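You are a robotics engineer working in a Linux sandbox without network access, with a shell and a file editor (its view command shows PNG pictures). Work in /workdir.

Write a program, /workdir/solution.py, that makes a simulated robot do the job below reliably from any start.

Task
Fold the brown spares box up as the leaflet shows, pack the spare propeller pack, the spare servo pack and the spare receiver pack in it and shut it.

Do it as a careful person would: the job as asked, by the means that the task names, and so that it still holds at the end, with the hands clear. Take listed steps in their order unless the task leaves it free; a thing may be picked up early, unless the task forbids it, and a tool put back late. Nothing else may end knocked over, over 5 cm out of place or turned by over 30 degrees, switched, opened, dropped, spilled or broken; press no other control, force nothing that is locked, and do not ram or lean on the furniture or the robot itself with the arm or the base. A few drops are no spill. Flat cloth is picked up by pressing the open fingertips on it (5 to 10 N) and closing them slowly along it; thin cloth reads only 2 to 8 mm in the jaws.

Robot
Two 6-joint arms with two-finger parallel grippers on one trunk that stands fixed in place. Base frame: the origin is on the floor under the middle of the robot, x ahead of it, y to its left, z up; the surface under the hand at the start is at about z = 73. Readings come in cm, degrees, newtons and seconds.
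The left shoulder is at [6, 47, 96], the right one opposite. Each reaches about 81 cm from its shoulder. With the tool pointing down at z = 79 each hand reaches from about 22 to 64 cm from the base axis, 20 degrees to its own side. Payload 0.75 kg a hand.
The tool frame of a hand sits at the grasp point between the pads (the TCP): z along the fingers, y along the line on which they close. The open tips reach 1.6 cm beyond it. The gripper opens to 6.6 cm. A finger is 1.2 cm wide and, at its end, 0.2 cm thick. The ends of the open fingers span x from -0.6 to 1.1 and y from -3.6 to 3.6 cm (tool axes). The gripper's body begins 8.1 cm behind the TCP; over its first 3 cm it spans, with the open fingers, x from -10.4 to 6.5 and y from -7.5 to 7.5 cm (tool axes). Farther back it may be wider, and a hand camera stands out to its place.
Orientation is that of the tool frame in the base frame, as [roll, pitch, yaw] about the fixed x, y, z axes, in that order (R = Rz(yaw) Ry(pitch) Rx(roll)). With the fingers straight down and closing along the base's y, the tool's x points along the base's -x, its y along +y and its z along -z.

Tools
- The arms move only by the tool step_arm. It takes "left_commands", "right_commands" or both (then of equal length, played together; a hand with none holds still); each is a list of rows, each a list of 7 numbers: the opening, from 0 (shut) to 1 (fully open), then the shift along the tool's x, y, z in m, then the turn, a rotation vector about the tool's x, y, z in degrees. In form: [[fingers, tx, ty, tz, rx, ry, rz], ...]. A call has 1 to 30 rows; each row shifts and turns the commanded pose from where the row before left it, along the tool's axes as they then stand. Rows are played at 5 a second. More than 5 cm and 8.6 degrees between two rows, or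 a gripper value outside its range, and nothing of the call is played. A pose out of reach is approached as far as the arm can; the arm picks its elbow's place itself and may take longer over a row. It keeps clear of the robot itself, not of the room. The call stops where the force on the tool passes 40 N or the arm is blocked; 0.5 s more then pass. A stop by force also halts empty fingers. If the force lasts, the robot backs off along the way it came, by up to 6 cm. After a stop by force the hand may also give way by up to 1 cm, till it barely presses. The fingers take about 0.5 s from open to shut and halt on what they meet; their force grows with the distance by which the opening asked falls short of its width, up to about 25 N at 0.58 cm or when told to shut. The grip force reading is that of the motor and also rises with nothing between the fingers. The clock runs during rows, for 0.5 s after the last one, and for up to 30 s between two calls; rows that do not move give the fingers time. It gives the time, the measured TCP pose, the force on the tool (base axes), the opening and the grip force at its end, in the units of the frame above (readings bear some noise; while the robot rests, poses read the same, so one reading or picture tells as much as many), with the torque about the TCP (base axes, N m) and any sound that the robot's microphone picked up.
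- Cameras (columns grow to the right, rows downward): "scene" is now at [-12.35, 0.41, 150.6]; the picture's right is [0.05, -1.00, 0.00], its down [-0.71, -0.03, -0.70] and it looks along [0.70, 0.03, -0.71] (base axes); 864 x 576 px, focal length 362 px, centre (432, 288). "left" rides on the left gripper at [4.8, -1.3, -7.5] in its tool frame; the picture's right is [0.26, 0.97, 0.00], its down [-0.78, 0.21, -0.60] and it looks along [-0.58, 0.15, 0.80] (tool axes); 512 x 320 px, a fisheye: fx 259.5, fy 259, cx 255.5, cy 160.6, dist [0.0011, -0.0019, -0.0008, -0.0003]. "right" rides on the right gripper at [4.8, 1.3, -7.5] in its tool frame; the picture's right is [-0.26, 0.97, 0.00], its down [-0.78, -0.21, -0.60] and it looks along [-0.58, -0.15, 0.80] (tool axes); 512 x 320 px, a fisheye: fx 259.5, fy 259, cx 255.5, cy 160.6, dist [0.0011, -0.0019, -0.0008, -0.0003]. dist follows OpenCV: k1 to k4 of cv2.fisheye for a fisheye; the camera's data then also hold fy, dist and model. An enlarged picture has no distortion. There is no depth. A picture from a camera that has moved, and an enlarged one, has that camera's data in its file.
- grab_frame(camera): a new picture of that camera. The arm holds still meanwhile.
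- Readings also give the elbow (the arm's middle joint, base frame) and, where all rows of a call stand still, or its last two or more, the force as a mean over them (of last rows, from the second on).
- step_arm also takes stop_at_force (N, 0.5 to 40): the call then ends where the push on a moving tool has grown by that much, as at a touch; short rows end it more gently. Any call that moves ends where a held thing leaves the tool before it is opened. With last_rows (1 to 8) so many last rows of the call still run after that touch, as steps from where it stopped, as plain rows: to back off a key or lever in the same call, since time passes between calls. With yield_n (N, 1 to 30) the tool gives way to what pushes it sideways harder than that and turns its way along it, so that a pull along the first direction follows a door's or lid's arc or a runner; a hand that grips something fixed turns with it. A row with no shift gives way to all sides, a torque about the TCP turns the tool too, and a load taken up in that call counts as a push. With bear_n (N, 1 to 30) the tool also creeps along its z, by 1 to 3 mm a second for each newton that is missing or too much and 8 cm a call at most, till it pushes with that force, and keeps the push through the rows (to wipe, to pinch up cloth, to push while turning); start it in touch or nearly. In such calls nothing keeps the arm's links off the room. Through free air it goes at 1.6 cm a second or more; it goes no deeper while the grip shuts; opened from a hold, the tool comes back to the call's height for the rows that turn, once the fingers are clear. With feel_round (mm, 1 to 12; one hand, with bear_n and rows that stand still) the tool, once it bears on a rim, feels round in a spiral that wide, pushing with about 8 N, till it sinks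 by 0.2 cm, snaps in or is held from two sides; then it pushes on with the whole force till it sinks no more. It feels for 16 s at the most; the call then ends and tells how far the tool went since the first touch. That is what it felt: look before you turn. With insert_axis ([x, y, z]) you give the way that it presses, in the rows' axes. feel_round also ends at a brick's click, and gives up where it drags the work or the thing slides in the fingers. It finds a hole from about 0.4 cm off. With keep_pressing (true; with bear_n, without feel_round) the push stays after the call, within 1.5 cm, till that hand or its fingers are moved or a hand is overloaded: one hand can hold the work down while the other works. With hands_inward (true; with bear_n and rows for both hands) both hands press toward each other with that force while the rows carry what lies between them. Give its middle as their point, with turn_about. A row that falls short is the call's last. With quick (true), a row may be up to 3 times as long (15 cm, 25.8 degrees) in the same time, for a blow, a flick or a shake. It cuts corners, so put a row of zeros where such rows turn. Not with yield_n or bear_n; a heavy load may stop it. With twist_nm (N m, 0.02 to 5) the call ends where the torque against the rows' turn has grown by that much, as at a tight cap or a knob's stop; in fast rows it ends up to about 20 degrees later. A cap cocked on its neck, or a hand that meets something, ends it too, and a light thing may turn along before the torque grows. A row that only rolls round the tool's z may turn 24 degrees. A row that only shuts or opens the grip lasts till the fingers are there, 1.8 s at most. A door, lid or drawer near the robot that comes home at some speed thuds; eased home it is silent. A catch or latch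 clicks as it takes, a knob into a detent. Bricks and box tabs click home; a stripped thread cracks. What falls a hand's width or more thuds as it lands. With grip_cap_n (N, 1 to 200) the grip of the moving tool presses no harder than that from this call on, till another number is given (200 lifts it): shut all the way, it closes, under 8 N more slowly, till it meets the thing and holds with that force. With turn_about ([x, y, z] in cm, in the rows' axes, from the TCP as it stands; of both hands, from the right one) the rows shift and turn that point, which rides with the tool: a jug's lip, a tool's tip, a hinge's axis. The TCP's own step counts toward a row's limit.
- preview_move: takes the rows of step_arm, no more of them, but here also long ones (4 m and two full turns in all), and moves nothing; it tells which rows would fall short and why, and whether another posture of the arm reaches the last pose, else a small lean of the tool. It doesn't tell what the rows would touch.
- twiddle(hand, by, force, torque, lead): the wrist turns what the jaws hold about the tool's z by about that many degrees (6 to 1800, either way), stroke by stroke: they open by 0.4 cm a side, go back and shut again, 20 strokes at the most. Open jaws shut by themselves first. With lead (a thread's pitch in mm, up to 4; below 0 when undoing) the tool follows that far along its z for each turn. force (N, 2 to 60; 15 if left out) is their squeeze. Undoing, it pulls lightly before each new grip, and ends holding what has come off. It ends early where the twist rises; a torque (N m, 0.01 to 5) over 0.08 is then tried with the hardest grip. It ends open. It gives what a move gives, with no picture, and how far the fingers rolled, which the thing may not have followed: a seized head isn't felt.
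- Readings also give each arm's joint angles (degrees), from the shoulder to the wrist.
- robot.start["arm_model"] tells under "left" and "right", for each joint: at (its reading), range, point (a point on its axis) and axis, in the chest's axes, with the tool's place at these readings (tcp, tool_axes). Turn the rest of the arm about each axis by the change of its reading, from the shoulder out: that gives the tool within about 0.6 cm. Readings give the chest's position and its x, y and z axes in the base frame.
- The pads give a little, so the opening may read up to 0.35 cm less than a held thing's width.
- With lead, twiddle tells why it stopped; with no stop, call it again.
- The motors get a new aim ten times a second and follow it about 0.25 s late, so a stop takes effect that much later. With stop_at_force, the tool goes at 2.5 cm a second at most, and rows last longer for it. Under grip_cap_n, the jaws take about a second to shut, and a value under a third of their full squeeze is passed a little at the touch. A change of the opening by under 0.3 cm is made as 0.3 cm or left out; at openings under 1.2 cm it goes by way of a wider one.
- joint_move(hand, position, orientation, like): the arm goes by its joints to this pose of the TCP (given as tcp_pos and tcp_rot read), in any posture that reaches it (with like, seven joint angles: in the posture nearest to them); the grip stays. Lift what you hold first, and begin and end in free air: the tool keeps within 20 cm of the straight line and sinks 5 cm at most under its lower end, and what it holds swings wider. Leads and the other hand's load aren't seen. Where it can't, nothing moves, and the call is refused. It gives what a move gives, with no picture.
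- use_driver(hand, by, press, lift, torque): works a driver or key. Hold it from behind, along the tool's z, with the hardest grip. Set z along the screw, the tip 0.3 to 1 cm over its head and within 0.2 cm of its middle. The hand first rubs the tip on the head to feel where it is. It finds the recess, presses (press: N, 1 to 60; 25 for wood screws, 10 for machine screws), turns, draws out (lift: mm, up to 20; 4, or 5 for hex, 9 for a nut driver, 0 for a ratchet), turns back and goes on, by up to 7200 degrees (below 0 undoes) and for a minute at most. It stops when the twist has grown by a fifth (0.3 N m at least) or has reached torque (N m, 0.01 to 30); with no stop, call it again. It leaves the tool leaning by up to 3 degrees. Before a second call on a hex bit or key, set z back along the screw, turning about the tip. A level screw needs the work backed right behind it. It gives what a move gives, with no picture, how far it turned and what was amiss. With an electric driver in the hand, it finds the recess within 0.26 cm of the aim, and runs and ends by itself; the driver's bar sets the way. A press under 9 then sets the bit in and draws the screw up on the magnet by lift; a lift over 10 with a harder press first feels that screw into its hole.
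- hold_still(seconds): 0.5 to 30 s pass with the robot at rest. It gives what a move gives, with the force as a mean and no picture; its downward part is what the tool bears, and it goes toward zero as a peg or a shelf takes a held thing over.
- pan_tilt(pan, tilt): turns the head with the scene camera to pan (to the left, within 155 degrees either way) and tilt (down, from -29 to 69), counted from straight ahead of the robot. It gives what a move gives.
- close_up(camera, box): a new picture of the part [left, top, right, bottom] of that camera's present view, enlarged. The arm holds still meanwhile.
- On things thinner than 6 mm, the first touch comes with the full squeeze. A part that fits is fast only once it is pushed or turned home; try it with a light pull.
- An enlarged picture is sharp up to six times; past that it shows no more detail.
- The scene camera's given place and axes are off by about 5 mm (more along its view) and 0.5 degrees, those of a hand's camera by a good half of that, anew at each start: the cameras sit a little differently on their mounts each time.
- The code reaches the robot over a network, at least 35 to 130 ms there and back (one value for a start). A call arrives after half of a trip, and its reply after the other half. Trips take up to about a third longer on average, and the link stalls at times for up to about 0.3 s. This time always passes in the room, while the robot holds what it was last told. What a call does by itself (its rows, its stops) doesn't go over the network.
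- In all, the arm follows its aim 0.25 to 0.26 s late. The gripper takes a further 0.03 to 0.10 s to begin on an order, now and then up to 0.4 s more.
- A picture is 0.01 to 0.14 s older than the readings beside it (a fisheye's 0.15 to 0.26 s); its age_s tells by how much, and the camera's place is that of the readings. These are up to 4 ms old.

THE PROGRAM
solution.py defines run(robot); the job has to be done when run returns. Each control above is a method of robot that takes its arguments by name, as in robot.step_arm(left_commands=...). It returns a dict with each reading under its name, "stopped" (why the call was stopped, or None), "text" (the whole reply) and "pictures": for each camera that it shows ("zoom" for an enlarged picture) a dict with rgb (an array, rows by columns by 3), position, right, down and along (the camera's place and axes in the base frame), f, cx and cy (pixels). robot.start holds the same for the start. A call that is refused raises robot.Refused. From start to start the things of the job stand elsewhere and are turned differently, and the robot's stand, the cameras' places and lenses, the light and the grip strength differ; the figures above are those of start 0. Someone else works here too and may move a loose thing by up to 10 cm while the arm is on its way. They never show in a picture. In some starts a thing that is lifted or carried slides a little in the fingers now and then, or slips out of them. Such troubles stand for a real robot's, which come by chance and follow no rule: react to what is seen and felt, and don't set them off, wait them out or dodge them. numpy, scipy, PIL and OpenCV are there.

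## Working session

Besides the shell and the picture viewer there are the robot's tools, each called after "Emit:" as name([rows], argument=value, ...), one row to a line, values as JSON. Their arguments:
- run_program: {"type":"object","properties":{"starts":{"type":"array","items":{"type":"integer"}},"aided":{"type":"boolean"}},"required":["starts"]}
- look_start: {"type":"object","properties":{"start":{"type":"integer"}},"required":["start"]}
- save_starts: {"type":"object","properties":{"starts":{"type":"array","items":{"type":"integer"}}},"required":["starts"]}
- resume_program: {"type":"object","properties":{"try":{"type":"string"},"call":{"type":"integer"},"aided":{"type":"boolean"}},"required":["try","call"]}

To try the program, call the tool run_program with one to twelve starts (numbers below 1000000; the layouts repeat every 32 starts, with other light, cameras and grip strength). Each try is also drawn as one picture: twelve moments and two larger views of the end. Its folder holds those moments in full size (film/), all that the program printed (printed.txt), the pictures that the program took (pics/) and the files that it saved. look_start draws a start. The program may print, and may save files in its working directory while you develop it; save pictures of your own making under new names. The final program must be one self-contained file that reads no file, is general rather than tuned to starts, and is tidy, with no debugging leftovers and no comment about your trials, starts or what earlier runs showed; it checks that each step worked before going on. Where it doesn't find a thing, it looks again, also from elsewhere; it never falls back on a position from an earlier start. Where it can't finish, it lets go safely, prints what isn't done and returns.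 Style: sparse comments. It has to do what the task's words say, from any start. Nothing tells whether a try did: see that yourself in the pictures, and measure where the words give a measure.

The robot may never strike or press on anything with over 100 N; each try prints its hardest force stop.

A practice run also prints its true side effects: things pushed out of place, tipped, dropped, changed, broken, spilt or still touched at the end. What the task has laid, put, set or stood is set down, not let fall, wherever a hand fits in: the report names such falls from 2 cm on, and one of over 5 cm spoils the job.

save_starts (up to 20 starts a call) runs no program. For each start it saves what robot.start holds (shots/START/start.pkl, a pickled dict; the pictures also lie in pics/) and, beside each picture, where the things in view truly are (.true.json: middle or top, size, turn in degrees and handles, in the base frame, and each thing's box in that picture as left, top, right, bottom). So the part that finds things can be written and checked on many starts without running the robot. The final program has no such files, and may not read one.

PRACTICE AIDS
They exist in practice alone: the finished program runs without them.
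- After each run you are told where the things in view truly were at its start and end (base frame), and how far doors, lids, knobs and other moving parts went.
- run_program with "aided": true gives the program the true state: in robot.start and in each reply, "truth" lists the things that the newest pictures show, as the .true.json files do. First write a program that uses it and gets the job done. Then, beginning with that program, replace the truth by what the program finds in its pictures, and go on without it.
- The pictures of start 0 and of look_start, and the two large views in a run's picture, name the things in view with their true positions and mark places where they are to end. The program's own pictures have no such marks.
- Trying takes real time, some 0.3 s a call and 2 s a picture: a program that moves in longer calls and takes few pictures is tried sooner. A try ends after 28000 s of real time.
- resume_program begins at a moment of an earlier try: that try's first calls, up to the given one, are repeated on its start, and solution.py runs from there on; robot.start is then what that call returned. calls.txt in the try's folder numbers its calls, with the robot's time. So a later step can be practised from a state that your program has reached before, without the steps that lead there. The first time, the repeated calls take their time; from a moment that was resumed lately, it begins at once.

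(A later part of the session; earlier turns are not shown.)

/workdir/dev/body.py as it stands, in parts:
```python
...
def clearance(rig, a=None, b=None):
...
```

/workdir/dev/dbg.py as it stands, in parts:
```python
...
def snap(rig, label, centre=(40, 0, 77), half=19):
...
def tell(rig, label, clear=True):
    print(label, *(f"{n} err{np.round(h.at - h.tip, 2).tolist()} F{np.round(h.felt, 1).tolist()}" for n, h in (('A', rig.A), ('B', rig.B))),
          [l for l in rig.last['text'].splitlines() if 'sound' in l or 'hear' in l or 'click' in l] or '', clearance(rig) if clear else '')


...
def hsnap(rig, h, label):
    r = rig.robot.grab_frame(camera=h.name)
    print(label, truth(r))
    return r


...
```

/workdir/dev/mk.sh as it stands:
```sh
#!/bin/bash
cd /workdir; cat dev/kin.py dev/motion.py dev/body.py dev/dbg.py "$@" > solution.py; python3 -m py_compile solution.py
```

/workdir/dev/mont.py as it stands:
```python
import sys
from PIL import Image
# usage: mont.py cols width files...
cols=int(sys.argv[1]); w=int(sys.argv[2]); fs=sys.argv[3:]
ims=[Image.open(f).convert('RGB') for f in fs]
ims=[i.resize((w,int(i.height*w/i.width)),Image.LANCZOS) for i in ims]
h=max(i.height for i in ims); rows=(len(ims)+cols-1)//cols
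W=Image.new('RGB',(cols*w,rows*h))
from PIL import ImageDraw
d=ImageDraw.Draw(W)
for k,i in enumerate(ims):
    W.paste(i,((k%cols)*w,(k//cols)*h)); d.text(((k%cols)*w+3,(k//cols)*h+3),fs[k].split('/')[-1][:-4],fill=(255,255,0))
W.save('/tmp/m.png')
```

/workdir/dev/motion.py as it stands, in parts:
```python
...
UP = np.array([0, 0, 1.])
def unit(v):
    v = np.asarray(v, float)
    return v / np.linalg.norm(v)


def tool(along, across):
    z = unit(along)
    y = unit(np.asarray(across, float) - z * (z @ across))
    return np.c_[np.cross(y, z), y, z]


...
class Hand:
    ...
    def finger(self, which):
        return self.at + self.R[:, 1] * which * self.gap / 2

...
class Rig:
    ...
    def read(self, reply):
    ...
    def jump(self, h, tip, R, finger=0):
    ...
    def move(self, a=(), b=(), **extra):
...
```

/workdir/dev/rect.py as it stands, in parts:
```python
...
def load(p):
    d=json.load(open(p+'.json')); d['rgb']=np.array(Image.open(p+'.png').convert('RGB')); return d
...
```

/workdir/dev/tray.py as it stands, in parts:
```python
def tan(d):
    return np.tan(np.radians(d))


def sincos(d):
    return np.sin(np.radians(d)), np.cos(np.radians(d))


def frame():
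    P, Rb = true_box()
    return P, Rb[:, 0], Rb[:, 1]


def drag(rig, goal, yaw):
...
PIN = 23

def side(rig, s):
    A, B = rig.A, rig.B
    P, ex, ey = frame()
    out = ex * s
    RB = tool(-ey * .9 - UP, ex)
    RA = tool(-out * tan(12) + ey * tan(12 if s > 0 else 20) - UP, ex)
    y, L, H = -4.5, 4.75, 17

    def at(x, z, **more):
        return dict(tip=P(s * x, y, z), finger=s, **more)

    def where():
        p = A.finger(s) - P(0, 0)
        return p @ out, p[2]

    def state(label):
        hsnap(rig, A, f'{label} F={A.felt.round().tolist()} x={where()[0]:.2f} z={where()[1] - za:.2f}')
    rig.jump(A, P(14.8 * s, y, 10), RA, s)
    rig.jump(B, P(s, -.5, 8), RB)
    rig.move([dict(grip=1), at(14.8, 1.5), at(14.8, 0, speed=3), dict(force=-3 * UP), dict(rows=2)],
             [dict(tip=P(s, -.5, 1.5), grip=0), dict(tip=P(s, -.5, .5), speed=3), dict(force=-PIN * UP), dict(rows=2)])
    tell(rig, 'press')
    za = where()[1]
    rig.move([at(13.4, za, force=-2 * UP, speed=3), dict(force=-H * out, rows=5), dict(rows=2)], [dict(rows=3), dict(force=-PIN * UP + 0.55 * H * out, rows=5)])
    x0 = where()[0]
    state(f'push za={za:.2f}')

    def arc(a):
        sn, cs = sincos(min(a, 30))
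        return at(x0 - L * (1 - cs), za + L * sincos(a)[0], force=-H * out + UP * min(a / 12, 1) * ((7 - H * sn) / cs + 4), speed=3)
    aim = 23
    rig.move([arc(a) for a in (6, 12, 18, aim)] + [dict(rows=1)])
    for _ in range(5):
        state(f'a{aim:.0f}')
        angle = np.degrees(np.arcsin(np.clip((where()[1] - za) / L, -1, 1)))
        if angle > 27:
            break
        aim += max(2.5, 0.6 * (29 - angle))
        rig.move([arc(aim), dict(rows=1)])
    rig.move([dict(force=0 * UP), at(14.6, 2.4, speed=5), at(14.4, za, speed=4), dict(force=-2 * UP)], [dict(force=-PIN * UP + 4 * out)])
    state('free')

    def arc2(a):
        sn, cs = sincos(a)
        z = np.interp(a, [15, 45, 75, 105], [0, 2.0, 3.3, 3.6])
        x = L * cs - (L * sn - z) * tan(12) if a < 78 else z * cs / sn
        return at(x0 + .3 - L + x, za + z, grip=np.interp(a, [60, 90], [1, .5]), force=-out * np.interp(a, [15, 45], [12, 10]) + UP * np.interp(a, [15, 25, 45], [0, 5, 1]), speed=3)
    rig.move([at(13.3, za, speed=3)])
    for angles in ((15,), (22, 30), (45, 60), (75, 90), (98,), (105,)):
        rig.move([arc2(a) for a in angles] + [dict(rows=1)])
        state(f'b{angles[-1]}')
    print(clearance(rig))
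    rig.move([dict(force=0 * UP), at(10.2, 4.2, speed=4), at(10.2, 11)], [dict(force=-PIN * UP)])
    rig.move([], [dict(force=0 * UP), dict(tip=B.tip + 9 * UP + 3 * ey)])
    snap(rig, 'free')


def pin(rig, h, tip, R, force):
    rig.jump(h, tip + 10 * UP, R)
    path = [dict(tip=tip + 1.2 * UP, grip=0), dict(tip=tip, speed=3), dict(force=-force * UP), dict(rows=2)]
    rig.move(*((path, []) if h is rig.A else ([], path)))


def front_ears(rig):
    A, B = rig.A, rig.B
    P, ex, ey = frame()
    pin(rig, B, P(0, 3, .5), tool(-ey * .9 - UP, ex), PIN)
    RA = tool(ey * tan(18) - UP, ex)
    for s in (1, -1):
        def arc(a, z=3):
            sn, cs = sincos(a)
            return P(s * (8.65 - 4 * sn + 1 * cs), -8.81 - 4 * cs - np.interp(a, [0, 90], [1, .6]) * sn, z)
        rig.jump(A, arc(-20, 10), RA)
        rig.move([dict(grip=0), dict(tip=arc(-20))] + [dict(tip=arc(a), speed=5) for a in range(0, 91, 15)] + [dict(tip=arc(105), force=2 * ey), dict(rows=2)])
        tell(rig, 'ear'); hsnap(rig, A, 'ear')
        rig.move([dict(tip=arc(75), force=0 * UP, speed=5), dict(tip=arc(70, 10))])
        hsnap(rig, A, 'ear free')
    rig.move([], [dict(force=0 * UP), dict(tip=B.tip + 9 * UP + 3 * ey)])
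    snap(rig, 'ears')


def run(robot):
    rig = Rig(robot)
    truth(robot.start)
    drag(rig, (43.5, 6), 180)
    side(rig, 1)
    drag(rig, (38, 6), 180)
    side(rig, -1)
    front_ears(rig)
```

Emit:
run_program(starts=[1], aided=true)

```text
start 1: the program crashed; ended at 105 s after 79 calls; force stops 1, the hardest at 40 N; side effects: spares box is still touched; picture: runs/020_start1/film.png
truly, at the start (base frame, cm): brown spares box middle [43.8, 7.8, 73.1], turned -174.0 degrees; spare propeller pack middle [42.7, -34.8, 73.9], turned -165.0 degrees; brown spares box inside top [43.8, 7.6, 73.3], turned -174.0 degrees; spare servo pack middle [37.0, 32.9, 74.0], turned 39.0 degrees; spare receiver pack middle [47.3, 41.4, 74.0], turned 45.0 degrees; brown spares box inner wall middle [42.1, 24.6, 73.1], turned to 0.0 degrees (shut 90.0, open 0.0); brown spares box wall top middle [42.4, 22.0, 73.1], turned to -0.0 degrees (shut 90.0, open 0.0); brown spares box front wall middle [42.6, 19.3, 73.1], turned to -0.0 degrees (shut 90.0, open 0.0); brown spares box left front ear middle [53.6, 20.6, 73.1], turned to -0.0 degrees (shut 90.0, open 0.0); brown spares box right front ear middle [31.7, 18.4, 73.1], turned to -0.0 degrees (shut 90.0, open 0.0); brown spares box right back ear middle [34.0, -4.7, 73.1], turned to 0.0 degrees (shut 90.0, open 0.0); brown spares box left side middle [54.8, 8.9, 73.1], turned to 0.0 degrees (shut 90.0, open 0.0); brown spares box right side middle [32.8, 6.7, 73.1], turned to 0.0 degrees (shut 90.0, open 0.0); brown spares box right lid wing middle [36.1, -15.9, 73.1], turned to 0.0 degrees (shut 90.0, open 0.0); brown spares box back wall middle [44.9, -3.7, 73.1], turned to -0.0 degrees (shut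 90.0, open 0.0); brown spares box lid middle [46.0, -14.6, 73.1], turned to 0.0 degrees (shut 90.0, open 0.0)
truly, at the end (base frame, cm): brown spares box middle [42.5, 4.8, 73.1], turned 168.0 degrees; spare propeller pack middle [42.7, -34.8, 73.9], turned -165.0 degrees; brown spares box inside top [42.5, 4.6, 73.3], turned 168.0 degrees; spare servo pack middle [37.0, 32.9, 74.0], turned 39.0 degrees; spare receiver pack middle [47.3, 41.4, 74.0], turned 45.0 degrees; brown spares box right front ear middle [34.9, 18.5, 74.7], turned to -1.6 degrees (shut 90.0, open 0.0); brown spares box back wall middle [40.0, -6.5, 73.2], turned to 0.2 degrees (shut 90.0, open 0.0); brown spares box right side middle [32.4, 7.0, 74.8], turned to 43.3 degrees (shut 90.0, open 0.0); brown spares box left side middle [53.3, 2.4, 73.2], turned to 0.3 degrees (shut 90.0, open 0.0); brown spares box right back ear middle [29.9, -4.2, 74.8], turned to 0.1 degrees (shut 90.0, open 0.0); brown spares box front wall middle [45.0, 16.0, 73.2], turned to 0.8 degrees (shut 90.0, open 0.0); brown spares box left back ear middle [50.8, -8.8, 73.2], turned to 0.4 degrees (shut 90.0, open 0.0); brown spares box wall top middle [45.6, 18.6, 73.2], turned to -0.0 degrees (shut 90.0, open 0.0); brown spares box inner wall middle [46.1, 21.2, 73.3], turned to -0.0 degrees (shut 90.0, open 0.0); brown spares box lid middle [37.7, -17.2, 73.2], turned to -0.2 degrees (shut 90.0, open 0.0); brown spares box left front ear middle [55.8, 13.9, 73.2], turned to 0.3 degrees (shut 90.0, open 0.0)
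truly, parts that move: brown spares box inner wall turns from 90 (shut) to 0 (open) degrees: 0 at the start, 0 to 0 on the way, -0 at the end; brown spares box wall top turns from 90 (shut) to 0 (open) degrees: -0 at the start, -0 to -0 on the way, -0 at the end; brown spares box front wall turns from 90 (shut) to 0 (open) degrees: -0 at the start, -0 to 0.8 on the way, 0.8 at the end; brown spares box left front ear turns from 90 (shut) to 0 (open) degrees: -0 at the start, -0 to 0.3 on the way, 0.3 at the end; brown spares box right front ear turns from 90 (shut) to 0 (open) degrees: -0 at the start, -1.6 to -0 on the way, -1.6 at the end; brown spares box right back ear turns from 90 (shut) to 0 (open) degrees: 0 at the start, 0 to 0.2 on the way, 0.1 at the end; brown spares box left side turns from 90 (shut) to 0 (open) degrees: 0 at the start, 0 to 0.3 on the way, 0.3 at the end; brown spares box right side turns from 90 (shut) to 0 (open) degrees: 0 at the start, 0 to 112.4 on the way, 43.3 at the end
29, -146] [63, 52, 37, -83]
free box [44.1, 6.1, 73.1] -179.0 t0 rs=58
dragged box [39.1, 6.0, 73.2] -180.0 t0 rs=58
press A err[0.01, -0.1, 0.65] F[-8.1, 6.2, 12.7] B err[0.2, 0.16, 0.3] F[0.0, -1.2, 26.6]  hands 7.0 plat 18.4 14.7 q [52, -25, 69, -109] [72, 57, 31, -86]
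push za=0.66 F=[7.0, 2.0, 3.0] x=10.52 z=0.45 box [39.3, 6.2, 73.1] -180.0 t0 rs=58
a23 F=[6.0, -4.0, -3.0] x=5.29 z=1.54 box [39.3, 6.2, 73.1] -180.0 t0 rs=58
a29 F=[6.0, -5.0, -3.0] x=5.09 z=1.70 box [39.4, 6.2, 73.1] -180.0 t0 rs=58
a34 F=[7.0, -5.0, -3.0] x=5.02 z=1.96 box [39.4, 6.2, 73.1] -180.0 t0 rs=58
a37 F=[0.0, -1.0, -2.0] x=4.91 z=2.04 box [39.4, 6.2, 73.1] -180.0 t0 rs=58
a39 F=[3.0, -2.0, -3.0] x=4.87 z=2.12 box [39.4, 6.2, 73.1] -180.0 t0 rs=58
free F=[-2.0, 3.0, 3.0] x=14.15 z=0.02 box [39.4, 6.2, 73.1] -180.0 t0 rs=58
b15 F=[7.0, -0.0, 3.0] x=8.54 z=0.33 box [39.4, 6.2, 73.1] -180.0 t0 rs=58
b30 F=[6.0, -6.0, -4.0] x=6.84 z=0.86 box [39.4, 6.2, 73.1] -180.0 t0 rs=58
b60 F=[7.0, -4.0, -3.0] x=5.34 z=2.15 box [39.4, 6.2, 73.1] -180.0 t0 rs=58
b90 F=[6.0, -4.0, -3.0] x=3.25 z=2.98 box [39.4, 6.2, 73.1] -180.0 t0 rs=58
b98 F=[6.0, -5.0, -3.0] x=2.79 z=2.94 box [39.4, 6.2, 73.1] -180.0 t0 rs=58
b105 F=[6.0, -5.0, -4.0] x=2.33 z=3.02 box [39.4, 6.2, 73.1] -180.0 t0 rs=58
hands 2.2 plat 21.5 14.7 q [80, -27, 58, -108] [72, 57, 31, -86]
free box [39.3, 6.1, 73.1] -180.0 t0 rs=58
  >> stopped in row 20 (right hand): the force on the tool passed its limit at 40 N (the readings are from after the stop); the commanded pose is now the measured one
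Traceback (most recent call last):
  File "solution.py", line 424, in run
    front_ears(rig)
    ~~~~~~~~~~^^^^^
  File "solution.py", line 409, in front_ears
    rig.move([dict(grip=0), dict(tip=arc(-20))] + [dict(tip=arc(a), speed=5) for a in range(0, 91, 15)] + [dict(tip=arc(105), force=2 * ey), dict(rows=2)])
    ~~~~~~~~^^^^^^^^^^^^^^^^^^^^^^^^^^^^^^^^^^^^^^^^^^^^^^^^^^^^^^^^^^^^^^^^^^^^^^^^^^^^^^^^^^^^^^^^^^^^^^^^^^^^^^^^^^^^^^^^^^^^^^^^^^^^^^^^^^^^^^^^^^^^^^^
  File "solution.py", line 193, in move
    raise Stuck(reply['stopped'] or short[0])
<run_path>.Stuck: stopped in row 20 (right hand): the force on the tool passed its limit at 40 N (the readings are from after the stop); the commanded pose is now the measured one
```

```bash
cd /workdir; head -18 runs/020_start1/printed.txt | cut -c1-230; python3 dev/mont.py 4 400 $(ls runs/020_start1/pics/*.png | grep -v /000_ | sed -n '4,5p;9,16p;18,19p')
```

```text
dragged box [43.8, 6.1, 73.2] -178.0 t0 
press A err[0.09, 0.17, 0.29] F[-3.0, 5.7, 13.2] B err[0.09, 0.18, 0.33] F[-0.1, -1.7, 28.8]  hands 5.0 plat 7.8 14.8 q [112, 11, 21, -159] [63, 52, 37, -83]
push za=0.29 F=[-20.0, 6.0, 5.0] x=12.74 z=0.08 box [44.0, 6.3, 73.1] -179.0 t0 
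a23 F=[-20.0, 3.0, -4.0] x=12.44 z=1.73 box [44.1, 6.3, 73.1] -179.0 t0 rs=21
a28 F=[-20.0, 5.0, -1.0] x=12.29 z=2.07 box [44.1, 6.3, 73.1] -179.0 t0 rs=25
a30 F=[-22.0, 6.0, 1.0] x=12.12 z=2.36 box [44.1, 6.3, 73.1] -179.0 t0 rs=30
free F=[-4.0, 6.0, 7.0] x=14.42 z=-0.00 box [44.1, 6.3, 73.1] -179.0 t0 rs=9
b15 F=[-16.0, 6.0, 4.0] x=12.42 z=0.03 box [44.2, 6.3, 73.1] -179.0 t0 rs=8
b30 F=[-15.0, 6.0, -3.0] x=12.26 z=0.83 box [44.2, 6.3, 73.1] -179.0 t0 rs=18
b60 F=[-6.0, -2.0, -3.0] x=9.27 z=3.07 box [44.2, 6.3, 73.1] -179.0 t0 rs=70
b90 F=[-9.0, 0.0, -3.0] x=7.37 z=3.64 box [44.2, 6.3, 73.1] -179.0 t0 rs=102
b98 F=[-9.0, 4.0, 0.0] x=6.51 z=3.91 box [44.2, 6.3, 73.1] -179.0 t0 rs=112
b105 F=[-4.0, 3.0, 2.0] x=5.30 z=4.28 box [44.2, 6.3, 73.1] -179.0 t0 rs=77
hands 1.7 plat 13.7 14.8 q [103, 4, 29, -146] [63, 52, 37, -83]
free box [44.1, 6.1, 73.1] -179.0 t0 rs=58
dragged box [39.1, 6.0, 73.2] -180.0 t0 rs=58
press A err[0.01, -0.1, 0.65] F[-8.1, 6.2, 12.7] B err[0.2, 0.16, 0.3] F[0.0, -1.2, 26.6]  hands 7.0 plat 18.4 14.7 q [52, -25, 69, -109] [72, 57, 31, -86]
push za=0.66 F=[7.0, 2.0, 3.0] x=10.52 z=0.45 box [39.3, 6.2, 73.1] -180.0 t0 rs=58
```

View /tmp/m.png

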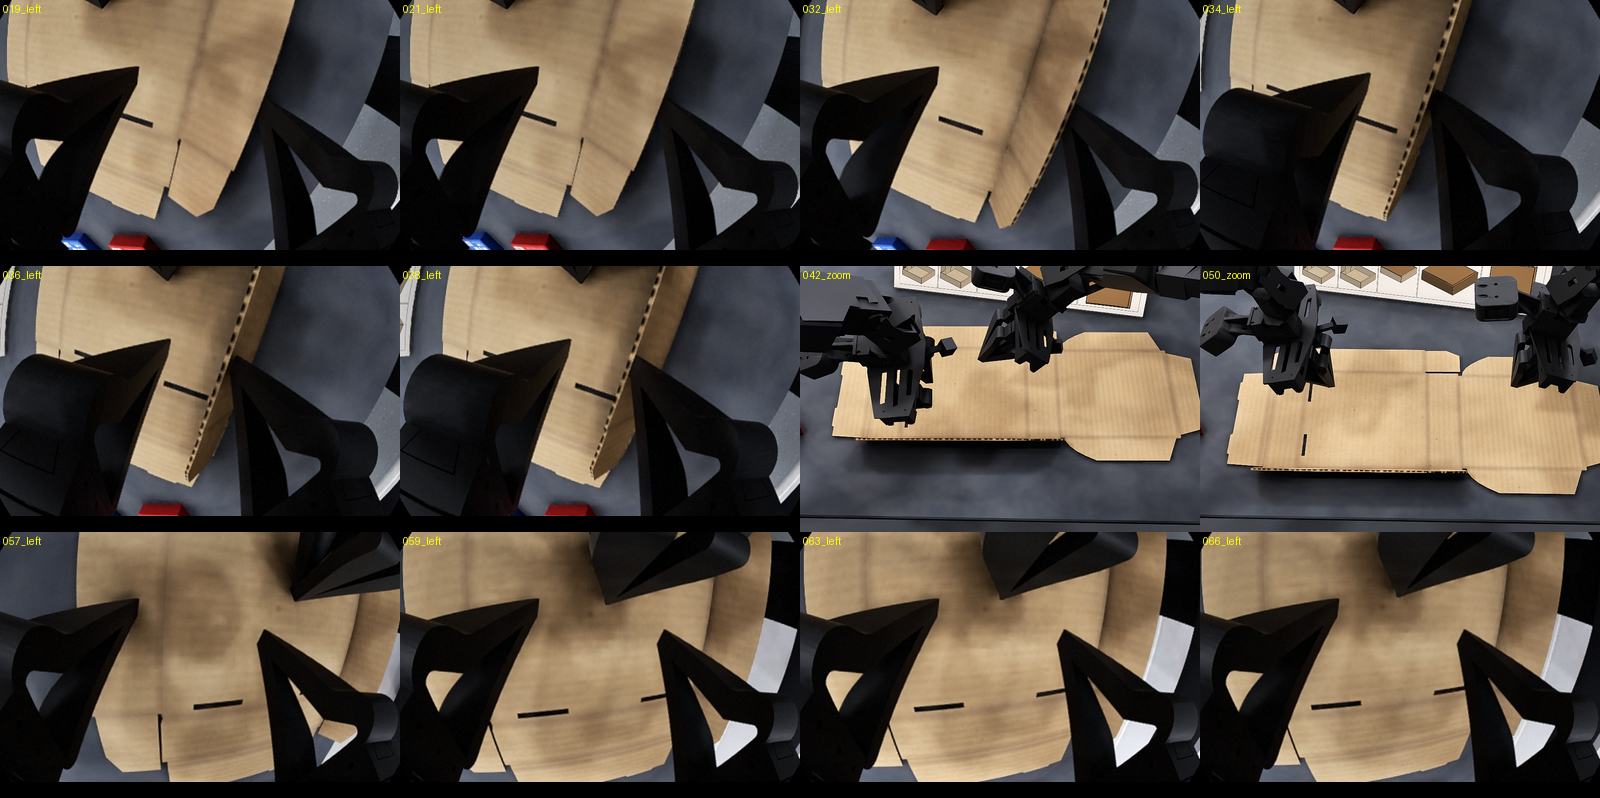

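```bash
cd /workdir; python3 - <<'E'
s=open('/workdir/dev/tray.py').read()
a=s.index('def run(')
open('/workdir/dev/tray.py','w').write(s[:a])
E
cat > dev/exp5.py <<'E'

def run(robot):
    rig = Rig(robot); A, B = rig.A, rig.B
    snap(rig, 'start')
    P, ex, ey = frame()
    s = 1; out = ex; y = -4.5
    RA = tool(-out * tan(12) + ey * tan(12) - UP, ex)
    pin(rig, B, P(-1, 2, .5), tool(-ey * .9 - UP, ex), 20)
    rig.jump(A, P(13.5, y, 10), RA, s)
    def at(a, r=3.4, f=0):
        sn, cs = sincos(a)
        return dict(tip=P(8.65 + r * cs + .15 * sn, y, .4 + r * sn - .15 * cs), finger=s, force=f * (-out * sn + UP * min(cs, 0)), speed=3, grip=.8)
    rig.move([dict(tip=P(13, y, 3.2), finger=s, grip=.8)])
    for a, hold in ((85, 0), (95, 0), (95, 10), (105, 0), (115, 0), (115, 0), (115, 10), (125, 0), (135, 0)):
        rig.move([at(k, f=np.interp(k, [60, 80], [2, 9])) for k in np.arange(a, 55, -10)[::-1]] + [dict(rows=2)], [dict(force=-20 * UP + 3 * out)])
        if hold:
            hsnap(rig, A, '   before hold'); robot.hold_still(seconds=hold)
        p = A.finger(s) - P(0, 0)
        hsnap(rig, A, f'{a} F={A.felt.round().tolist()} x={p @ out:.2f} z={p[2]:.2f}')
        rig.move([at(k) for k in np.arange(a, 65, -10)] + [dict(tip=P(12, y, 3.4), finger=s, speed=4), dict(rows=2)])
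        hsnap(rig, A, '     rest')
E
dev/mk.sh dev/tray.py dev/exp5.py; grep -n close_up runs/020_start1/calls.txt
```

```text
6:6 12.0 s close_up
35:35 44.7 s close_up
41:41 55.3 s close_up
75:75 93.4 s close_up
```

Emit:
resume_program(try="020_start1", call=35, aided=true)

```text
start 1: the program ran to its end; ended at 125 s after 46 calls; force stops 0; side effects: spares box is still touched; picture: runs/021_start1/film.png
truly, at the start (base frame, cm): brown spares box middle [43.8, 7.8, 73.1], turned -174.0 degrees; spare propeller pack middle [42.7, -34.8, 73.9], turned -165.0 degrees; brown spares box inside top [43.8, 7.6, 73.3], turned -174.0 degrees; spare servo pack middle [37.0, 32.9, 74.0], turned 39.0 degrees; spare receiver pack middle [47.3, 41.4, 74.0], turned 45.0 degrees; brown spares box inner wall middle [42.1, 24.6, 73.1], turned to 0.0 degrees (shut 90.0, open 0.0); brown spares box wall top middle [42.4, 22.0, 73.1], turned to -0.0 degrees (shut 90.0, open 0.0); brown spares box front wall middle [42.6, 19.3, 73.1], turned to -0.0 degrees (shut 90.0, open 0.0); brown spares box left front ear middle [53.6, 20.6, 73.1], turned to -0.0 degrees (shut 90.0, open 0.0); brown spares box right front ear middle [31.7, 18.4, 73.1], turned to -0.0 degrees (shut 90.0, open 0.0); brown spares box right back ear middle [34.0, -4.7, 73.1], turned to 0.0 degrees (shut 90.0, open 0.0); brown spares box left side middle [54.8, 8.9, 73.1], turned to 0.0 degrees (shut 90.0, open 0.0); brown spares box right side middle [32.8, 6.7, 73.1], turned to 0.0 degrees (shut 90.0, open 0.0); brown spares box right lid wing middle [36.1, -15.9, 73.1], turned to 0.0 degrees (shut 90.0, open 0.0); brown spares box back wall middle [44.9, -3.7, 73.1], turned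 to -0.0 degrees (shut 90.0, open 0.0); brown spares box lid middle [46.0, -14.6, 73.1], turned to 0.0 degrees (shut 90.0, open 0.0)
truly, at the end (base frame, cm): brown spares box middle [44.2, 6.4, 73.1], turned -179.0 degrees; spare propeller pack middle [42.7, -34.8, 73.9], turned -165.0 degrees; brown spares box inside top [44.2, 6.2, 73.3], turned -179.0 degrees; spare servo pack middle [37.0, 32.9, 74.0], turned 39.0 degrees; spare receiver pack middle [47.3, 41.4, 74.0], turned 45.0 degrees; brown spares box right side middle [35.1, 6.3, 75.5], turned to 78.6 degrees (shut 90.0, open 0.0); brown spares box right front ear middle [34.9, 18.0, 75.4], turned to -0.9 degrees (shut 90.0, open 0.0); brown spares box back wall middle [44.4, -5.1, 73.1], turned to 0.1 degrees (shut 90.0, open 0.0); brown spares box left side middle [55.3, 6.5, 73.2], turned to 0.2 degrees (shut 90.0, open 0.0); brown spares box right back ear middle [35.2, -5.2, 75.4], turned to -1.0 degrees (shut 90.0, open 0.0); brown spares box front wall middle [44.1, 17.9, 73.2], turned to 0.1 degrees (shut 90.0, open 0.0); brown spares box left back ear middle [55.4, -5.0, 73.2], turned to 0.1 degrees (shut 90.0, open 0.0); brown spares box wall top middle [44.1, 20.6, 73.2], turned to -0.0 degrees (shut 90.0, open 0.0); brown spares box inner wall middle [44.0, 23.3, 73.2], turned to -0.0 degrees (shut 90.0, open 0.0); brown spares box left front ear middle [55.1, 18.3, 73.2], turned to 0.0 degrees (shut 90.0, open 0.0); brown spares box lid middle [44.5, -16.1, 73.2], turned to -0.1 degrees (shut 90.0, open 0.0)
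truly, parts that move: brown spares box inner wall turns from 90 (shut) to 0 (open) degrees: 0 at the start, 0 to 0 on the way, -0 at the end; brown spares box wall top turns from 90 (shut) to 0 (open) degrees: -0 at the start, -0 to -0 on the way, -0 at the end; brown spares box front wall turns from 90 (shut) to 0 (open) degrees: -0 at the start, -0 to 0.3 on the way, 0.1 at the end; brown spares box left front ear turns from 90 (shut) to 0 (open) degrees: -0 at the start, -0 to -0 on the way, 0 at the end; brown spares box right front ear turns from 90 (shut) to 0 (open) degrees: -0 at the start, -7.7 to -0 on the way, -0.9 at the end; brown spares box right back ear turns from 90 (shut) to 0 (open) degrees: 0 at the start, -7.6 to 0.2 on the way, -1 at the end; brown spares box left side turns from 90 (shut) to 0 (open) degrees: 0 at the start, 0 to 0.2 on the way, 0.2 at the end; brown spares box right side turns from 90 (shut) to 0 (open) degrees: 0 at the start, 0 to 138.6 on the way, 78.6 at the end
start box [44.1, 6.1, 73.1] -179.0 t0 rs=58
85 F=[-7.0, 2.0, 1.0] x=7.96 z=4.08 box [44.2, 6.4, 73.1] -179.0 t0 rs=98
     rest box [44.2, 6.4, 73.1] -179.0 t0 rs=58
95 F=[-8.0, 3.0, 1.0] x=7.57 z=4.01 box [44.2, 6.4, 73.1] -179.0 t0 rs=104
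     rest box [44.2, 6.4, 73.1] -179.0 t0 rs=58
   before hold box [44.2, 6.4, 73.1] -179.0 t0 rs=105
95 F=[-8.0, 2.0, 1.0] x=7.51 z=4.08 box [44.2, 6.4, 73.1] -179.0 t0 rs=107
     rest box [44.2, 6.4, 73.1] -179.0 t0 rs=58
105 F=[-8.0, 2.0, 1.0] x=7.20 z=3.95 box [44.2, 6.4, 73.1] -179.0 t0 rs=110
     rest box [44.2, 6.4, 73.1] -179.0 t0 rs=59
115 F=[-8.0, 2.0, 3.0] x=6.57 z=3.76 box [44.2, 6.4, 73.1] -179.0 t0 rs=120
     rest box [44.2, 6.4, 73.1] -179.0 t0 rs=64
115 F=[-8.0, 2.0, 3.0] x=6.70 z=3.81 box [44.2, 6.4, 73.1] -179.0 t0 rs=118
     rest box [44.2, 6.4, 73.1] -179.0 t0 rs=66
   before hold box [44.2, 6.4, 73.1] -179.0 t0 rs=121
115 F=[-7.0, 2.0, 4.0] x=6.42 z=3.81 box [44.2, 6.4, 73.1] -179.0 t0 rs=123
     rest box [44.2, 6.4, 73.1] -179.0 t0 rs=72
125 F=[-6.0, 2.0, 5.0] x=5.86 z=3.39 box [44.2, 6.4, 73.1] -179.0 t0 rs=132
     rest box [44.2, 6.4, 73.1] -179.0 t0 rs=75
135 F=[-7.0, 4.0, 10.0] x=5.41 z=3.14 box [44.2, 6.4, 73.1] -179.0 t0 rs=139 rfe=-8 rbe=-8
     rest box [44.2, 6.4, 73.1] -179.0 t0 rs=79 rfe=-1 rbe=-1
```

```bash
cd /workdir
python3 - <<'E'
s=open('/workdir/dev/tray.py').read()
a=s.index('def side('); b=s.index('def pin(')
s=s[:a]+'''def side(rig, s):
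    A, B = rig.A, rig.B
    P, ex, ey = frame()
    out = ex * s
    RB = tool(-ey * .9 - UP, ex)
    RA = tool(-out * tan(12) + ey * tan(12 if s > 0 else 20) - UP, ex)
    y, L, H = -4.5, 4.75, 17

    def at(x, z, **more):
        return dict(tip=P(s * x, y, z), finger=s, **more)

    def where():
        p = A.finger(s) - P(0, 0)
        return p @ out, p[2]

    def state(label):
        hsnap(rig, A, f'{label} F={A.felt.round().tolist()} x={where()[0]:.2f} z={where()[1] - za:.2f}')
    rig.jump(A, P(14.8 * s, y, 10), RA, s)
    rig.jump(B, P(s, -.5, 8), RB)
    rig.move([dict(grip=1), at(14.8, 1.5), at(14.8, .2, speed=3), dict(force=-6 * UP), dict(rows=2)],
             [dict(tip=P(s, -.5, 1.5), grip=0), dict(tip=P(s, -.5, .5), speed=3), dict(force=-PIN * UP), dict(rows=2)])
    za = where()[1]
    rig.move([at(13.2, za, force=-7 * UP, speed=3), dict(force=-H * out - 6 * UP, rows=5), dict(rows=2)], [dict(rows=3), dict(force=-PIN * UP + 0.55 * H * out, rows=5)])
    x0 = where()[0]
    state(f'push za={za:.2f}')

    def arc(a):
        sn, cs = sincos(min(a, 30))
        return at(x0 - L * (1 - cs), za + L * sincos(a)[0], force=-H * out + UP * min(a / 12, 1) * ((7 - H * sn) / cs + 4), speed=3)
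    aim = 25
    rig.move([arc(a) for a in (0, 6, 12, 18, aim)] + [dict(rows=1)])
    for _ in range(5):
        state(f'a{aim:.0f}')
        angle = np.degrees(np.arcsin(np.clip((where()[1] - za) / L, -1, 1)))
        if angle > 28:
            break
        aim += max(3, 0.7 * (31 - angle))
        rig.move([arc(aim), dict(rows=1)])
    rig.move([dict(force=0 * UP), at(14.6, 2.4, speed=5), at(14.4, za, speed=4), dict(force=-5 * UP)],
             [dict(force=-PIN * UP, rows=6), dict(force=0 * UP), dict(tip=P(s, -.5, 1.5)), dict(tip=P(0, 3, 1.5)), dict(tip=P(0, 3, .5), speed=4), dict(force=-PIN * UP)])
    state('free')

    def arc2(a):
        sn, cs = sincos(a)
        r = np.interp(a, [75, 135], [3.3, 3.0])
        z = np.interp(a, [15, 45, 75], [0, 2.0, 3.2]) if a < 78 else r * sn
        x = L * cs - (L * sn - z) * tan(12) if a < 78 else r * cs
        push = -out * np.interp(a, [15, 45, 75, 135], [13, 10, 8, 7]) + UP * np.interp(a, [15, 25, 45, 75, 135], [0, 6, 2, -1, -9])
        return at(x0 + .5 - L + x, za + z, grip=np.interp(a, [60, 90], [1, .6]), force=push, speed=3)
    rig.move([at(13.0, za, speed=3), dict(force=-12 * out - 4 * UP)], [dict(force=-PIN * UP + 4 * out)])
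    for angles in ((15, 22, 30), (45, 60), (75, 90, 105), (120, 133)):
        rig.move([arc2(a) for a in angles] + [dict(rows=1)])
        state(f'b{angles[-1]}')
    print(clearance(rig))
    rig.robot.hold_still(seconds=4)
    state('held')
    rig.move([dict(arc2(120), force=-3 * out), dict(arc2(100), force=0 * UP), at(10.5, 4.0, speed=4, grip=.8), at(11, 11)], [dict(force=-PIN * UP)])
    rig.move([], [dict(force=0 * UP), dict(tip=B.tip + 9 * UP + 3 * ey)])
    snap(rig, 'free')


'''+s[b:]
a=s.index('def front_ears(')
s=s[:a]+'''def front_ears(rig):
    A, B = rig.A, rig.B
    P, ex, ey = frame()
    pin(rig, B, P(0, 5, .5), tool(-ey * .9 - UP, ex), 15)
    RA = tool(ey * tan(18) - UP, ex)
    for s in (1, -1):
        lean_sn, lean_cs = sincos(80)

        def arc(a, up=0):
            sn, cs = sincos(a)
            u, v, w = -3.8 * sn + .9 * cs, -3.8 * cs - .7 * sn, 2.7
            return P(s * (8.65 + u * lean_sn + w * lean_cs), -8.81 + v, .15 + w * lean_sn - u * lean_cs + up)
        rig.jump(A, arc(-25, 8), RA)
        rig.move([dict(grip=0), dict(tip=arc(-25))] + [dict(tip=arc(a), speed=6) for a in range(0, 91, 15)])
        for a in (115, 130, 145):
            rig.move([dict(tip=arc(a), force=3 * unit(arc(a + 1) - arc(a)), speed=5), dict(rows=2)])
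            hsnap(rig, A, f'ear {a}')
        tell(rig, 'ear')
        rig.move([dict(tip=arc(a), force=0 * UP, speed=8) for a in (120, 95, 70)] + [dict(tip=arc(70, 8))])
        hsnap(rig, A, 'ear free')
    rig.move([], [dict(force=0 * UP), dict(tip=B.tip + 9 * UP + 3 * ey)])
    snap(rig, 'ears')
'''
open('/workdir/dev/tray.py','w').write(s)
E
cat > dev/r.py <<'E'

def run(robot):
    rig = Rig(robot)
    snap(rig, 'start')
    drag(rig, (43.5, 6), 180)
    side(rig, 1)
    drag(rig, (38, 6), 180)
    side(rig, -1)
    front_ears(rig)
E
dev/mk.sh dev/tray.py dev/r.py
```

```text
(no output)
```

Emit:
run_program(starts=[1], aided=true)

```text
start 1: the program ran to its end; ended at 134 s after 91 calls; force stops 0; side effects: none; picture: runs/022_start1/film.png
truly, at the start (base frame, cm): brown spares box middle [43.8, 7.8, 73.1], turned -174.0 degrees; spare propeller pack middle [42.7, -34.8, 73.9], turned -165.0 degrees; brown spares box inside top [43.8, 7.6, 73.3], turned -174.0 degrees; spare servo pack middle [37.0, 32.9, 74.0], turned 39.0 degrees; spare receiver pack middle [47.3, 41.4, 74.0], turned 45.0 degrees; brown spares box inner wall middle [42.1, 24.6, 73.1], turned to 0.0 degrees (shut 90.0, open 0.0); brown spares box wall top middle [42.4, 22.0, 73.1], turned to -0.0 degrees (shut 90.0, open 0.0); brown spares box front wall middle [42.6, 19.3, 73.1], turned to -0.0 degrees (shut 90.0, open 0.0); brown spares box left front ear middle [53.6, 20.6, 73.1], turned to -0.0 degrees (shut 90.0, open 0.0); brown spares box right front ear middle [31.7, 18.4, 73.1], turned to -0.0 degrees (shut 90.0, open 0.0); brown spares box right back ear middle [34.0, -4.7, 73.1], turned to 0.0 degrees (shut 90.0, open 0.0); brown spares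 box left side middle [54.8, 8.9, 73.1], turned to 0.0 degrees (shut 90.0, open 0.0); brown spares box right side middle [32.8, 6.7, 73.1], turned to 0.0 degrees (shut 90.0, open 0.0); brown spares box right lid wing middle [36.1, -15.9, 73.1], turned to 0.0 degrees (shut 90.0, open 0.0); brown spares box back wall middle [44.9, -3.7, 73.1], turned to -0.0 degrees (shut 90.0, open 0.0); brown spares box lid middle [46.0, -14.6, 73.1], turned to 0.0 degrees (shut 90.0, open 0.0)
truly, at the end (base frame, cm): brown spares box middle [39.4, 6.3, 73.1], turned -179.0 degrees; spare propeller pack middle [42.7, -34.8, 73.9], turned -165.0 degrees; brown spares box inside top [39.4, 6.1, 73.3], turned -179.0 degrees; spare servo pack middle [37.0, 32.9, 74.0], turned 39.0 degrees; spare receiver pack middle [47.3, 41.4, 74.0], turned 45.0 degrees; brown spares box back wall middle [39.7, -5.3, 73.2], turned to 0.0 degrees (shut 90.0, open 0.0); brown spares box right back ear middle [30.3, -5.4, 75.4], turned to -1.0 degrees (shut 90.0, open 0.0); brown spares box left front ear middle [50.2, 18.2, 73.2], turned to 0.4 degrees (shut 90.0, open 0.0); brown spares box front wall middle [39.2, 17.8, 73.2], turned to 0.2 degrees (shut 90.0, open 0.0); brown spares box wall top middle [39.2, 20.5, 73.2], turned to -0.0 degrees (shut 90.0, open 0.0); brown spares box inner wall middle [39.1, 23.1, 73.2], turned to -0.0 degrees (shut 90.0, open 0.0); brown spares box right side middle [30.1, 6.1, 75.4], turned to 72.3 degrees (shut 90.0, open 0.0); brown spares box right front ear middle [32.7, 15.4, 76.3], turned to 82.0 degrees (shut 90.0, open 0.0); brown spares box left back ear middle [50.7, -5.0, 73.2], turned to 0.4 degrees (shut 90.0, open 0.0); brown spares box lid middle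 [39.9, -16.3, 73.2], turned to -0.0 degrees (shut 90.0, open 0.0); brown spares box left side middle [50.5, 6.5, 73.2], turned to 0.1 degrees (shut 90.0, open 0.0)
truly, parts that move: brown spares box inner wall turns from 90 (shut) to 0 (open) degrees: 0 at the start, 0 to 0 on the way, -0 at the end; brown spares box wall top turns from 90 (shut) to 0 (open) degrees: -0 at the start, -0 to -0 on the way, -0 at the end; brown spares box front wall turns from 90 (shut) to 0 (open) degrees: -0 at the start, -0 to 0.3 on the way, 0.2 at the end; brown spares box left front ear turns from 90 (shut) to 0 (open) degrees: -0 at the start, -0 to 0.4 on the way, 0.4 at the end; brown spares box right front ear turns from 90 (shut) to 0 (open) degrees: -0 at the start, -8.2 to 157.2 on the way, 82 at the end; brown spares box right back ear turns from 90 (shut) to 0 (open) degrees: 0 at the start, -8.2 to 0.1 on the way, -1 at the end; brown spares box left side turns from 90 (shut) to 0 (open) degrees: 0 at the start, 0 to 0.4 on the way, 0.1 at the end; brown spares box right side turns from 90 (shut) to 0 (open) degrees: 0 at the start, 0 to 138.5 on the way, 72.3 at the end
8
b60 F=[-7.0, 2.0, -3.0] x=9.83 z=2.80 box [44.3, 6.2, 73.1] -179.0 t0 rs=62
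b105 F=[-9.0, 3.0, 6.0] x=7.61 z=2.95 box [44.3, 6.2, 73.1] -179.0 t0 rs=99
b133 F=[-8.0, 2.0, 10.0] x=5.96 z=2.11 box [44.3, 6.2, 73.1] -179.0 t0 rs=137 rfe=-4 rbe=-4
hands 3.8 plat 14.9 16.5 q [101, 3, 29, -144] [69, 56, 38, -90]
held F=[-8.0, 2.0, 10.0] x=5.96 z=2.11 box [44.3, 6.2, 73.1] -179.0 t0 rs=138 rfe=-8 rbe=-8
free box [44.2, 6.1, 73.1] -179.0 t0 rs=80 rfe=-1 rbe=-1
dragged box [39.3, 5.9, 73.2] -180.0 t0 rs=79 rfe=-1 rbe=-1
push za=0.65 F=[24.0, -2.0, 0.0] x=13.63 z=-0.01 box [39.4, 6.1, 73.1] -180.0 t0 rs=79 rfe=-1 rbe=-1
a25 F=[5.0, -3.0, -3.0] x=8.30 z=1.56 box [39.5, 6.1, 73.1] -180.0 t0 rs=79 rfe=-1 rbe=-1
a33 F=[8.0, -6.0, -3.0] x=8.09 z=1.95 box [39.5, 6.1, 73.1] -180.0 t0 rs=79 rfe=-1 rbe=-1
a38 F=[1.0, 0.0, -3.0] x=7.95 z=2.17 box [39.5, 6.1, 73.1] -180.0 t0 rs=79 rfe=-1 rbe=-1
a41 F=[5.0, -4.0, -4.0] x=8.04 z=2.51 box [39.5, 6.1, 73.1] -180.0 t0 rs=79 rfe=-1 rbe=-1
free F=[3.0, -1.0, 10.0] x=14.25 z=-0.01 box [39.5, 6.2, 73.1] -180.0 t0 rs=79 rfe=-1 rbe=-1
b30 F=[8.0, -6.0, -3.0] x=9.73 z=0.96 box [39.3, 6.2, 73.1] -179.0 t0 rs=79 rfe=-1 rbe=-1
b60 F=[8.0, -6.0, -3.0] x=8.63 z=2.13 box [39.4, 6.2, 73.1] -179.0 t0 rs=79 rfe=-1 rbe=-1
b105 F=[5.0, -4.0, -2.0] x=6.14 z=1.70 box [39.4, 6.2, 73.1] -179.0 t0 rs=79 rfe=-1 rbe=-1
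b133 F=[6.0, -5.0, -4.0] x=4.83 z=0.39 box [39.4, 6.2, 73.1] -179.0 t0 rs=79 rfe=-1 rbe=-1
hands 6.8 plat 20.9 15.5 q [74, -27, 60, -108] [83, 66, 30, -98]
held F=[6.0, -5.0, -4.0] x=4.83 z=0.39 box [39.4, 6.2, 73.1] -179.0 t0 rs=79 rfe=-1 rbe=-1
free box [39.3, 6.1, 73.1] -179.0 t0 rs=79 rbe=-1
ear 115 box [39.5, 6.3, 73.1] -179.0 t0 rs=75 rfe=131 rbe=-1
ear 130 box [39.5, 6.3, 73.1] -179.0 t0 rs=75 rfe=144 rbe=-1
ear 145 box [39.5, 6.3, 73.1] -179.0 t0 rs=72 rfe=157 rbe=-1
ear A err[-0.58, -0.39, -0.09] F[-2.1, 4.1, 2.0] B err[0.23, 0.1, 0.27] F[-4.5, -6.2, 22.2]  hands 7.7 plat 11.0 16.0 q [112, -25, 29, -116] [86, 68, 31, -102]
ear free box [39.5, 6.3, 73.1] -179.0 t0 rs=72 rfe=82 rbe=-1
ear 115 box [39.5, 6.3, 73.1] -179.0 t0 rs=72 rfe=82 rbe=-1
ear 130 box [39.5, 6.3, 73.1] -179.0 t0 rs=72 rfe=82 rbe=-1
ear 145 box [39.5, 6.3, 73.1] -179.0 t0 rs=72 rfe=82 rbe=-1
ear A err[0.04, -0.13, 0.16] F[-5.0, 4.3, 1.7] B err[0.25, 0.12, 0.26] F[-2.5, -3.9, 22.7]  hands 8.5 plat 21.4 16.0 q [86, -21, 44, -112] [86, 68, 31, -102]
ear free box [39.5, 6.3, 73.1] -179.0 t0 rs=72 rfe=82 rbe=-1
ears box [39.4, 6.3, 73.1] -179.0 t0 rs=72 rfe=82 rbe=-1
```

```bash
cd /workdir; head -10 runs/022_start1/printed.txt | cut -c1-150; ls runs/022_start1/pics/*.png | tr '\n' ' ' | sed 's/runs.022_start1.pics.//g'; python3 - <<'E'
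import pickle,numpy as np
L=pickle.load(open('runs/022_start1/log.pkl','rb'))
for i,l in enumerate(L):
    k='left'
    if 28<i<40: print(i,f"aim{np.round(l[k]['aim'],2)} read{np.round(l[k]['read'][0],2)} cmd-read {np.round(l[k]['cmd'][0]-l[k]['read'][0],1)} F{np.round(l[k]['felt'])} ff{np.round(l[k]['force'])}")
E
```

```text
start box [43.8, 7.8, 73.1] -174.0 t0 
dragged box [43.9, 6.0, 73.1] -178.0 t0 
push za=0.28 F=[-19.0, 4.0, 12.0] x=12.87 z=0.02 box [44.0, 6.1, 73.1] -178.0 t0 
a25 F=[-20.0, 3.0, -2.0] x=12.47 z=2.00 box [44.1, 6.2, 73.1] -179.0 t0 rs=25
a29 F=[-22.0, 5.0, 3.0] x=12.10 z=2.69 box [44.1, 6.2, 73.1] -179.0 t0 rs=35
free F=[-4.0, 6.0, 12.0] x=14.46 z=-0.02 box [44.2, 6.3, 73.1] -179.0 t0 rs=13
b30 F=[-14.0, 5.0, -2.0] x=11.87 z=1.20 box [44.3, 6.2, 73.1] -179.0 t0 rs=28
b60 F=[-7.0, 2.0, -3.0] x=9.83 z=2.80 box [44.3, 6.2, 73.1] -179.0 t0 rs=62
b105 F=[-9.0, 3.0, 6.0] x=7.61 z=2.95 box [44.3, 6.2, 73.1] -179.0 t0 rs=99
b133 F=[-8.0, 2.0, 10.0] x=5.96 z=2.11 box [44.3, 6.2, 73.1] -179.0 t0 rs=137 rfe=-4 rbe=-4
000_left.png 000_right.png 000_scene.png 001_zoom.png 008_zoom.png 015_left.png 018_left.png 020_left.png 023_left.png 026_left.png 029_left.png 031_left.png 033_left.png 036_left.png 040_zoom.png 047_zoom.png 054_left.png 057_left.png 059_left.png 061_left.png 063_left.png 066_left.png 069_left.png 072_left.png 074_left.png 076_left.png 079_left.png 083_zoom.png 090_left.png 093_left.png 095_left.png 097_left.png 102_left.png 104_left.png 106_left.png 108_left.png 111_zoom.png 29 aim[49.06 10.62 76.86] read[44.64  8.11 77.57] cmd-read [ 0.5 -0.5  2.2] F[ 8. -6. -3.] ff[-17.  -0.   2.]
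30 aim[49.06 10.62 77.18] read[44.5   8.16 77.79] cmd-read [ 0.6 -0.6  2.4] F[ 1.  0. -3.] ff[-17.  -0.   2.]
31 aim[49.06 10.62 77.37] read[44.59  8.08 78.13] cmd-read [ 0.6 -0.5  2.3] F[ 5. -4. -4.] ff[-17.  -0.   2.]
32 aim[50.46 10.62 74.25] read[50.65 11.24 75.62] cmd-read [-0.   0.1 -0.2] F[ 3. -1. 10.] ff[-0. -0. -5.]
33 aim[49.06 10.62 74.25] read[49.96 12.07 75.61] cmd-read [-3.7 -3.3  0.7] F[22. -3. -1.] ff[-12.  -0.  -4.]
34 aim[49.27 10.62 75.25] read[46.22  8.56 76.59] cmd-read [ 0.9 -0.3  2.4] F[ 8. -6. -3.] ff[-12.  -0.   5.]
35 aim[47.5  10.62 76.85] read[45.1   9.39 77.76] cmd-read [ 0.6 -0.3  2.1] F[ 8. -6. -3.] ff[-9. -0.  0.]
36 aim[45.92 10.53 77.05] read[43.92 10.29 77.1 ] cmd-read [ 0.4 -0.6  2.1] F[ 5. -4. -2.] ff[-8. -0. -5.]
37 aim[44.69 10.53 76.21] read[42.62 10.72 75.79] cmd-read [ 0.3 -0.7  1.9] F[ 6. -5. -4.] ff[-7. -0. -9.]
38 aim[47.71 10.58 84.49] read[47.97 11.32 85.72] cmd-read [ 0.7 -0.2  2.6] F[-0.  0. -4.] ff[0. 0. 0.]
39 aim[47.71 10.58 84.49] read[48.08 11.35 85.87] cmd-read [ 0.6 -0.2  2.5] F[ 1. -1. -2.] ff[0. 0. 0.]
```

```bash
cd /workdir; python3 dev/mont.py 3 512 runs/022_start1/pics/0{15,54,57}_left.png; python3 - <<'E'
import pickle,numpy as np
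L=pickle.load(open('runs/022_start1/log.pkl','rb'))
for i,l in enumerate(L):
    k='left'
    if 24<i<29 or 6<i<11: print(i,f"aim{np.round(l[k]['aim'],2)} read{np.round(l[k]['read'][0],2)} cmd-read {np.round(l[k]['cmd'][0]-l[k]['read'][0],1)} F{np.round(l[k]['felt'])} ff{np.round(l[k]['force'])}", np.degrees(l[k]['q']).round())
E
```

```text
7 aim[32.18 10.23 73.86] read[31.93 10.95 75.41] cmd-read [-0.2 -0.  -0.3] F[-2.  4. 15.] ff[-0. -0. -6.] [ -56.   32.  111.   11.   21. -159.]
8 aim[33.78 10.29 73.93] read[33.75 11.09 75.43] cmd-read [3.9 1.5 0.9] F[-19.   4.  12.] ff[17.  1. -6.] [ -54.   33.  109.    9.   22. -155.]
9 aim[34.55 10.32 75.94] read[34.15 11.07 77.41] cmd-read [5.1 0.8 3.2] F[-20.   3.  -2.] ff[17.  1.  4.] [ -53.   30.  108.    7.   25. -152.]
10 aim[34.71 10.32 76.26] read[34.52 11.07 78.1 ] cmd-read [4.8 0.9 2.7] F[-22.   5.   3.] ff[17.  1.  2.] [ -53.   30.  108.    7.   26. -152.]
25 aim[50.86 10.62 83.61] read[51.03 11.27 85.55] cmd-read [ 0.5 -0.2  1.2] F[-8.  4.  0.] ff[0. 0. 0.] [ -30.   53.   48.  -23.   80. -114.]
26 aim[50.86 10.62 73.81] read[51.23 11.24 75.63] cmd-read [ 0.1  0.1 -0.5] F[-3.  2. 12.] ff[-0. -0. -6.] [ -30.   62.   51.  -25.   69. -109.]
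27 aim[49.26 10.62 74.25] read[49.99 11.88 75.64] cmd-read [-5.1 -3.8  0. ] F[24. -2.  0.] ff[-17.  -0.  -6.] [ -31.   58.   58.  -25.   66. -109.]
28 aim[49.25 10.62 76.26] read[44.85  7.93 77.18] cmd-read [ 0.5 -0.5  2.3] F[ 5. -3. -3.] ff[-17.  -0.   4.] [ -31.   56.   58.  -25.   68. -110.]
```

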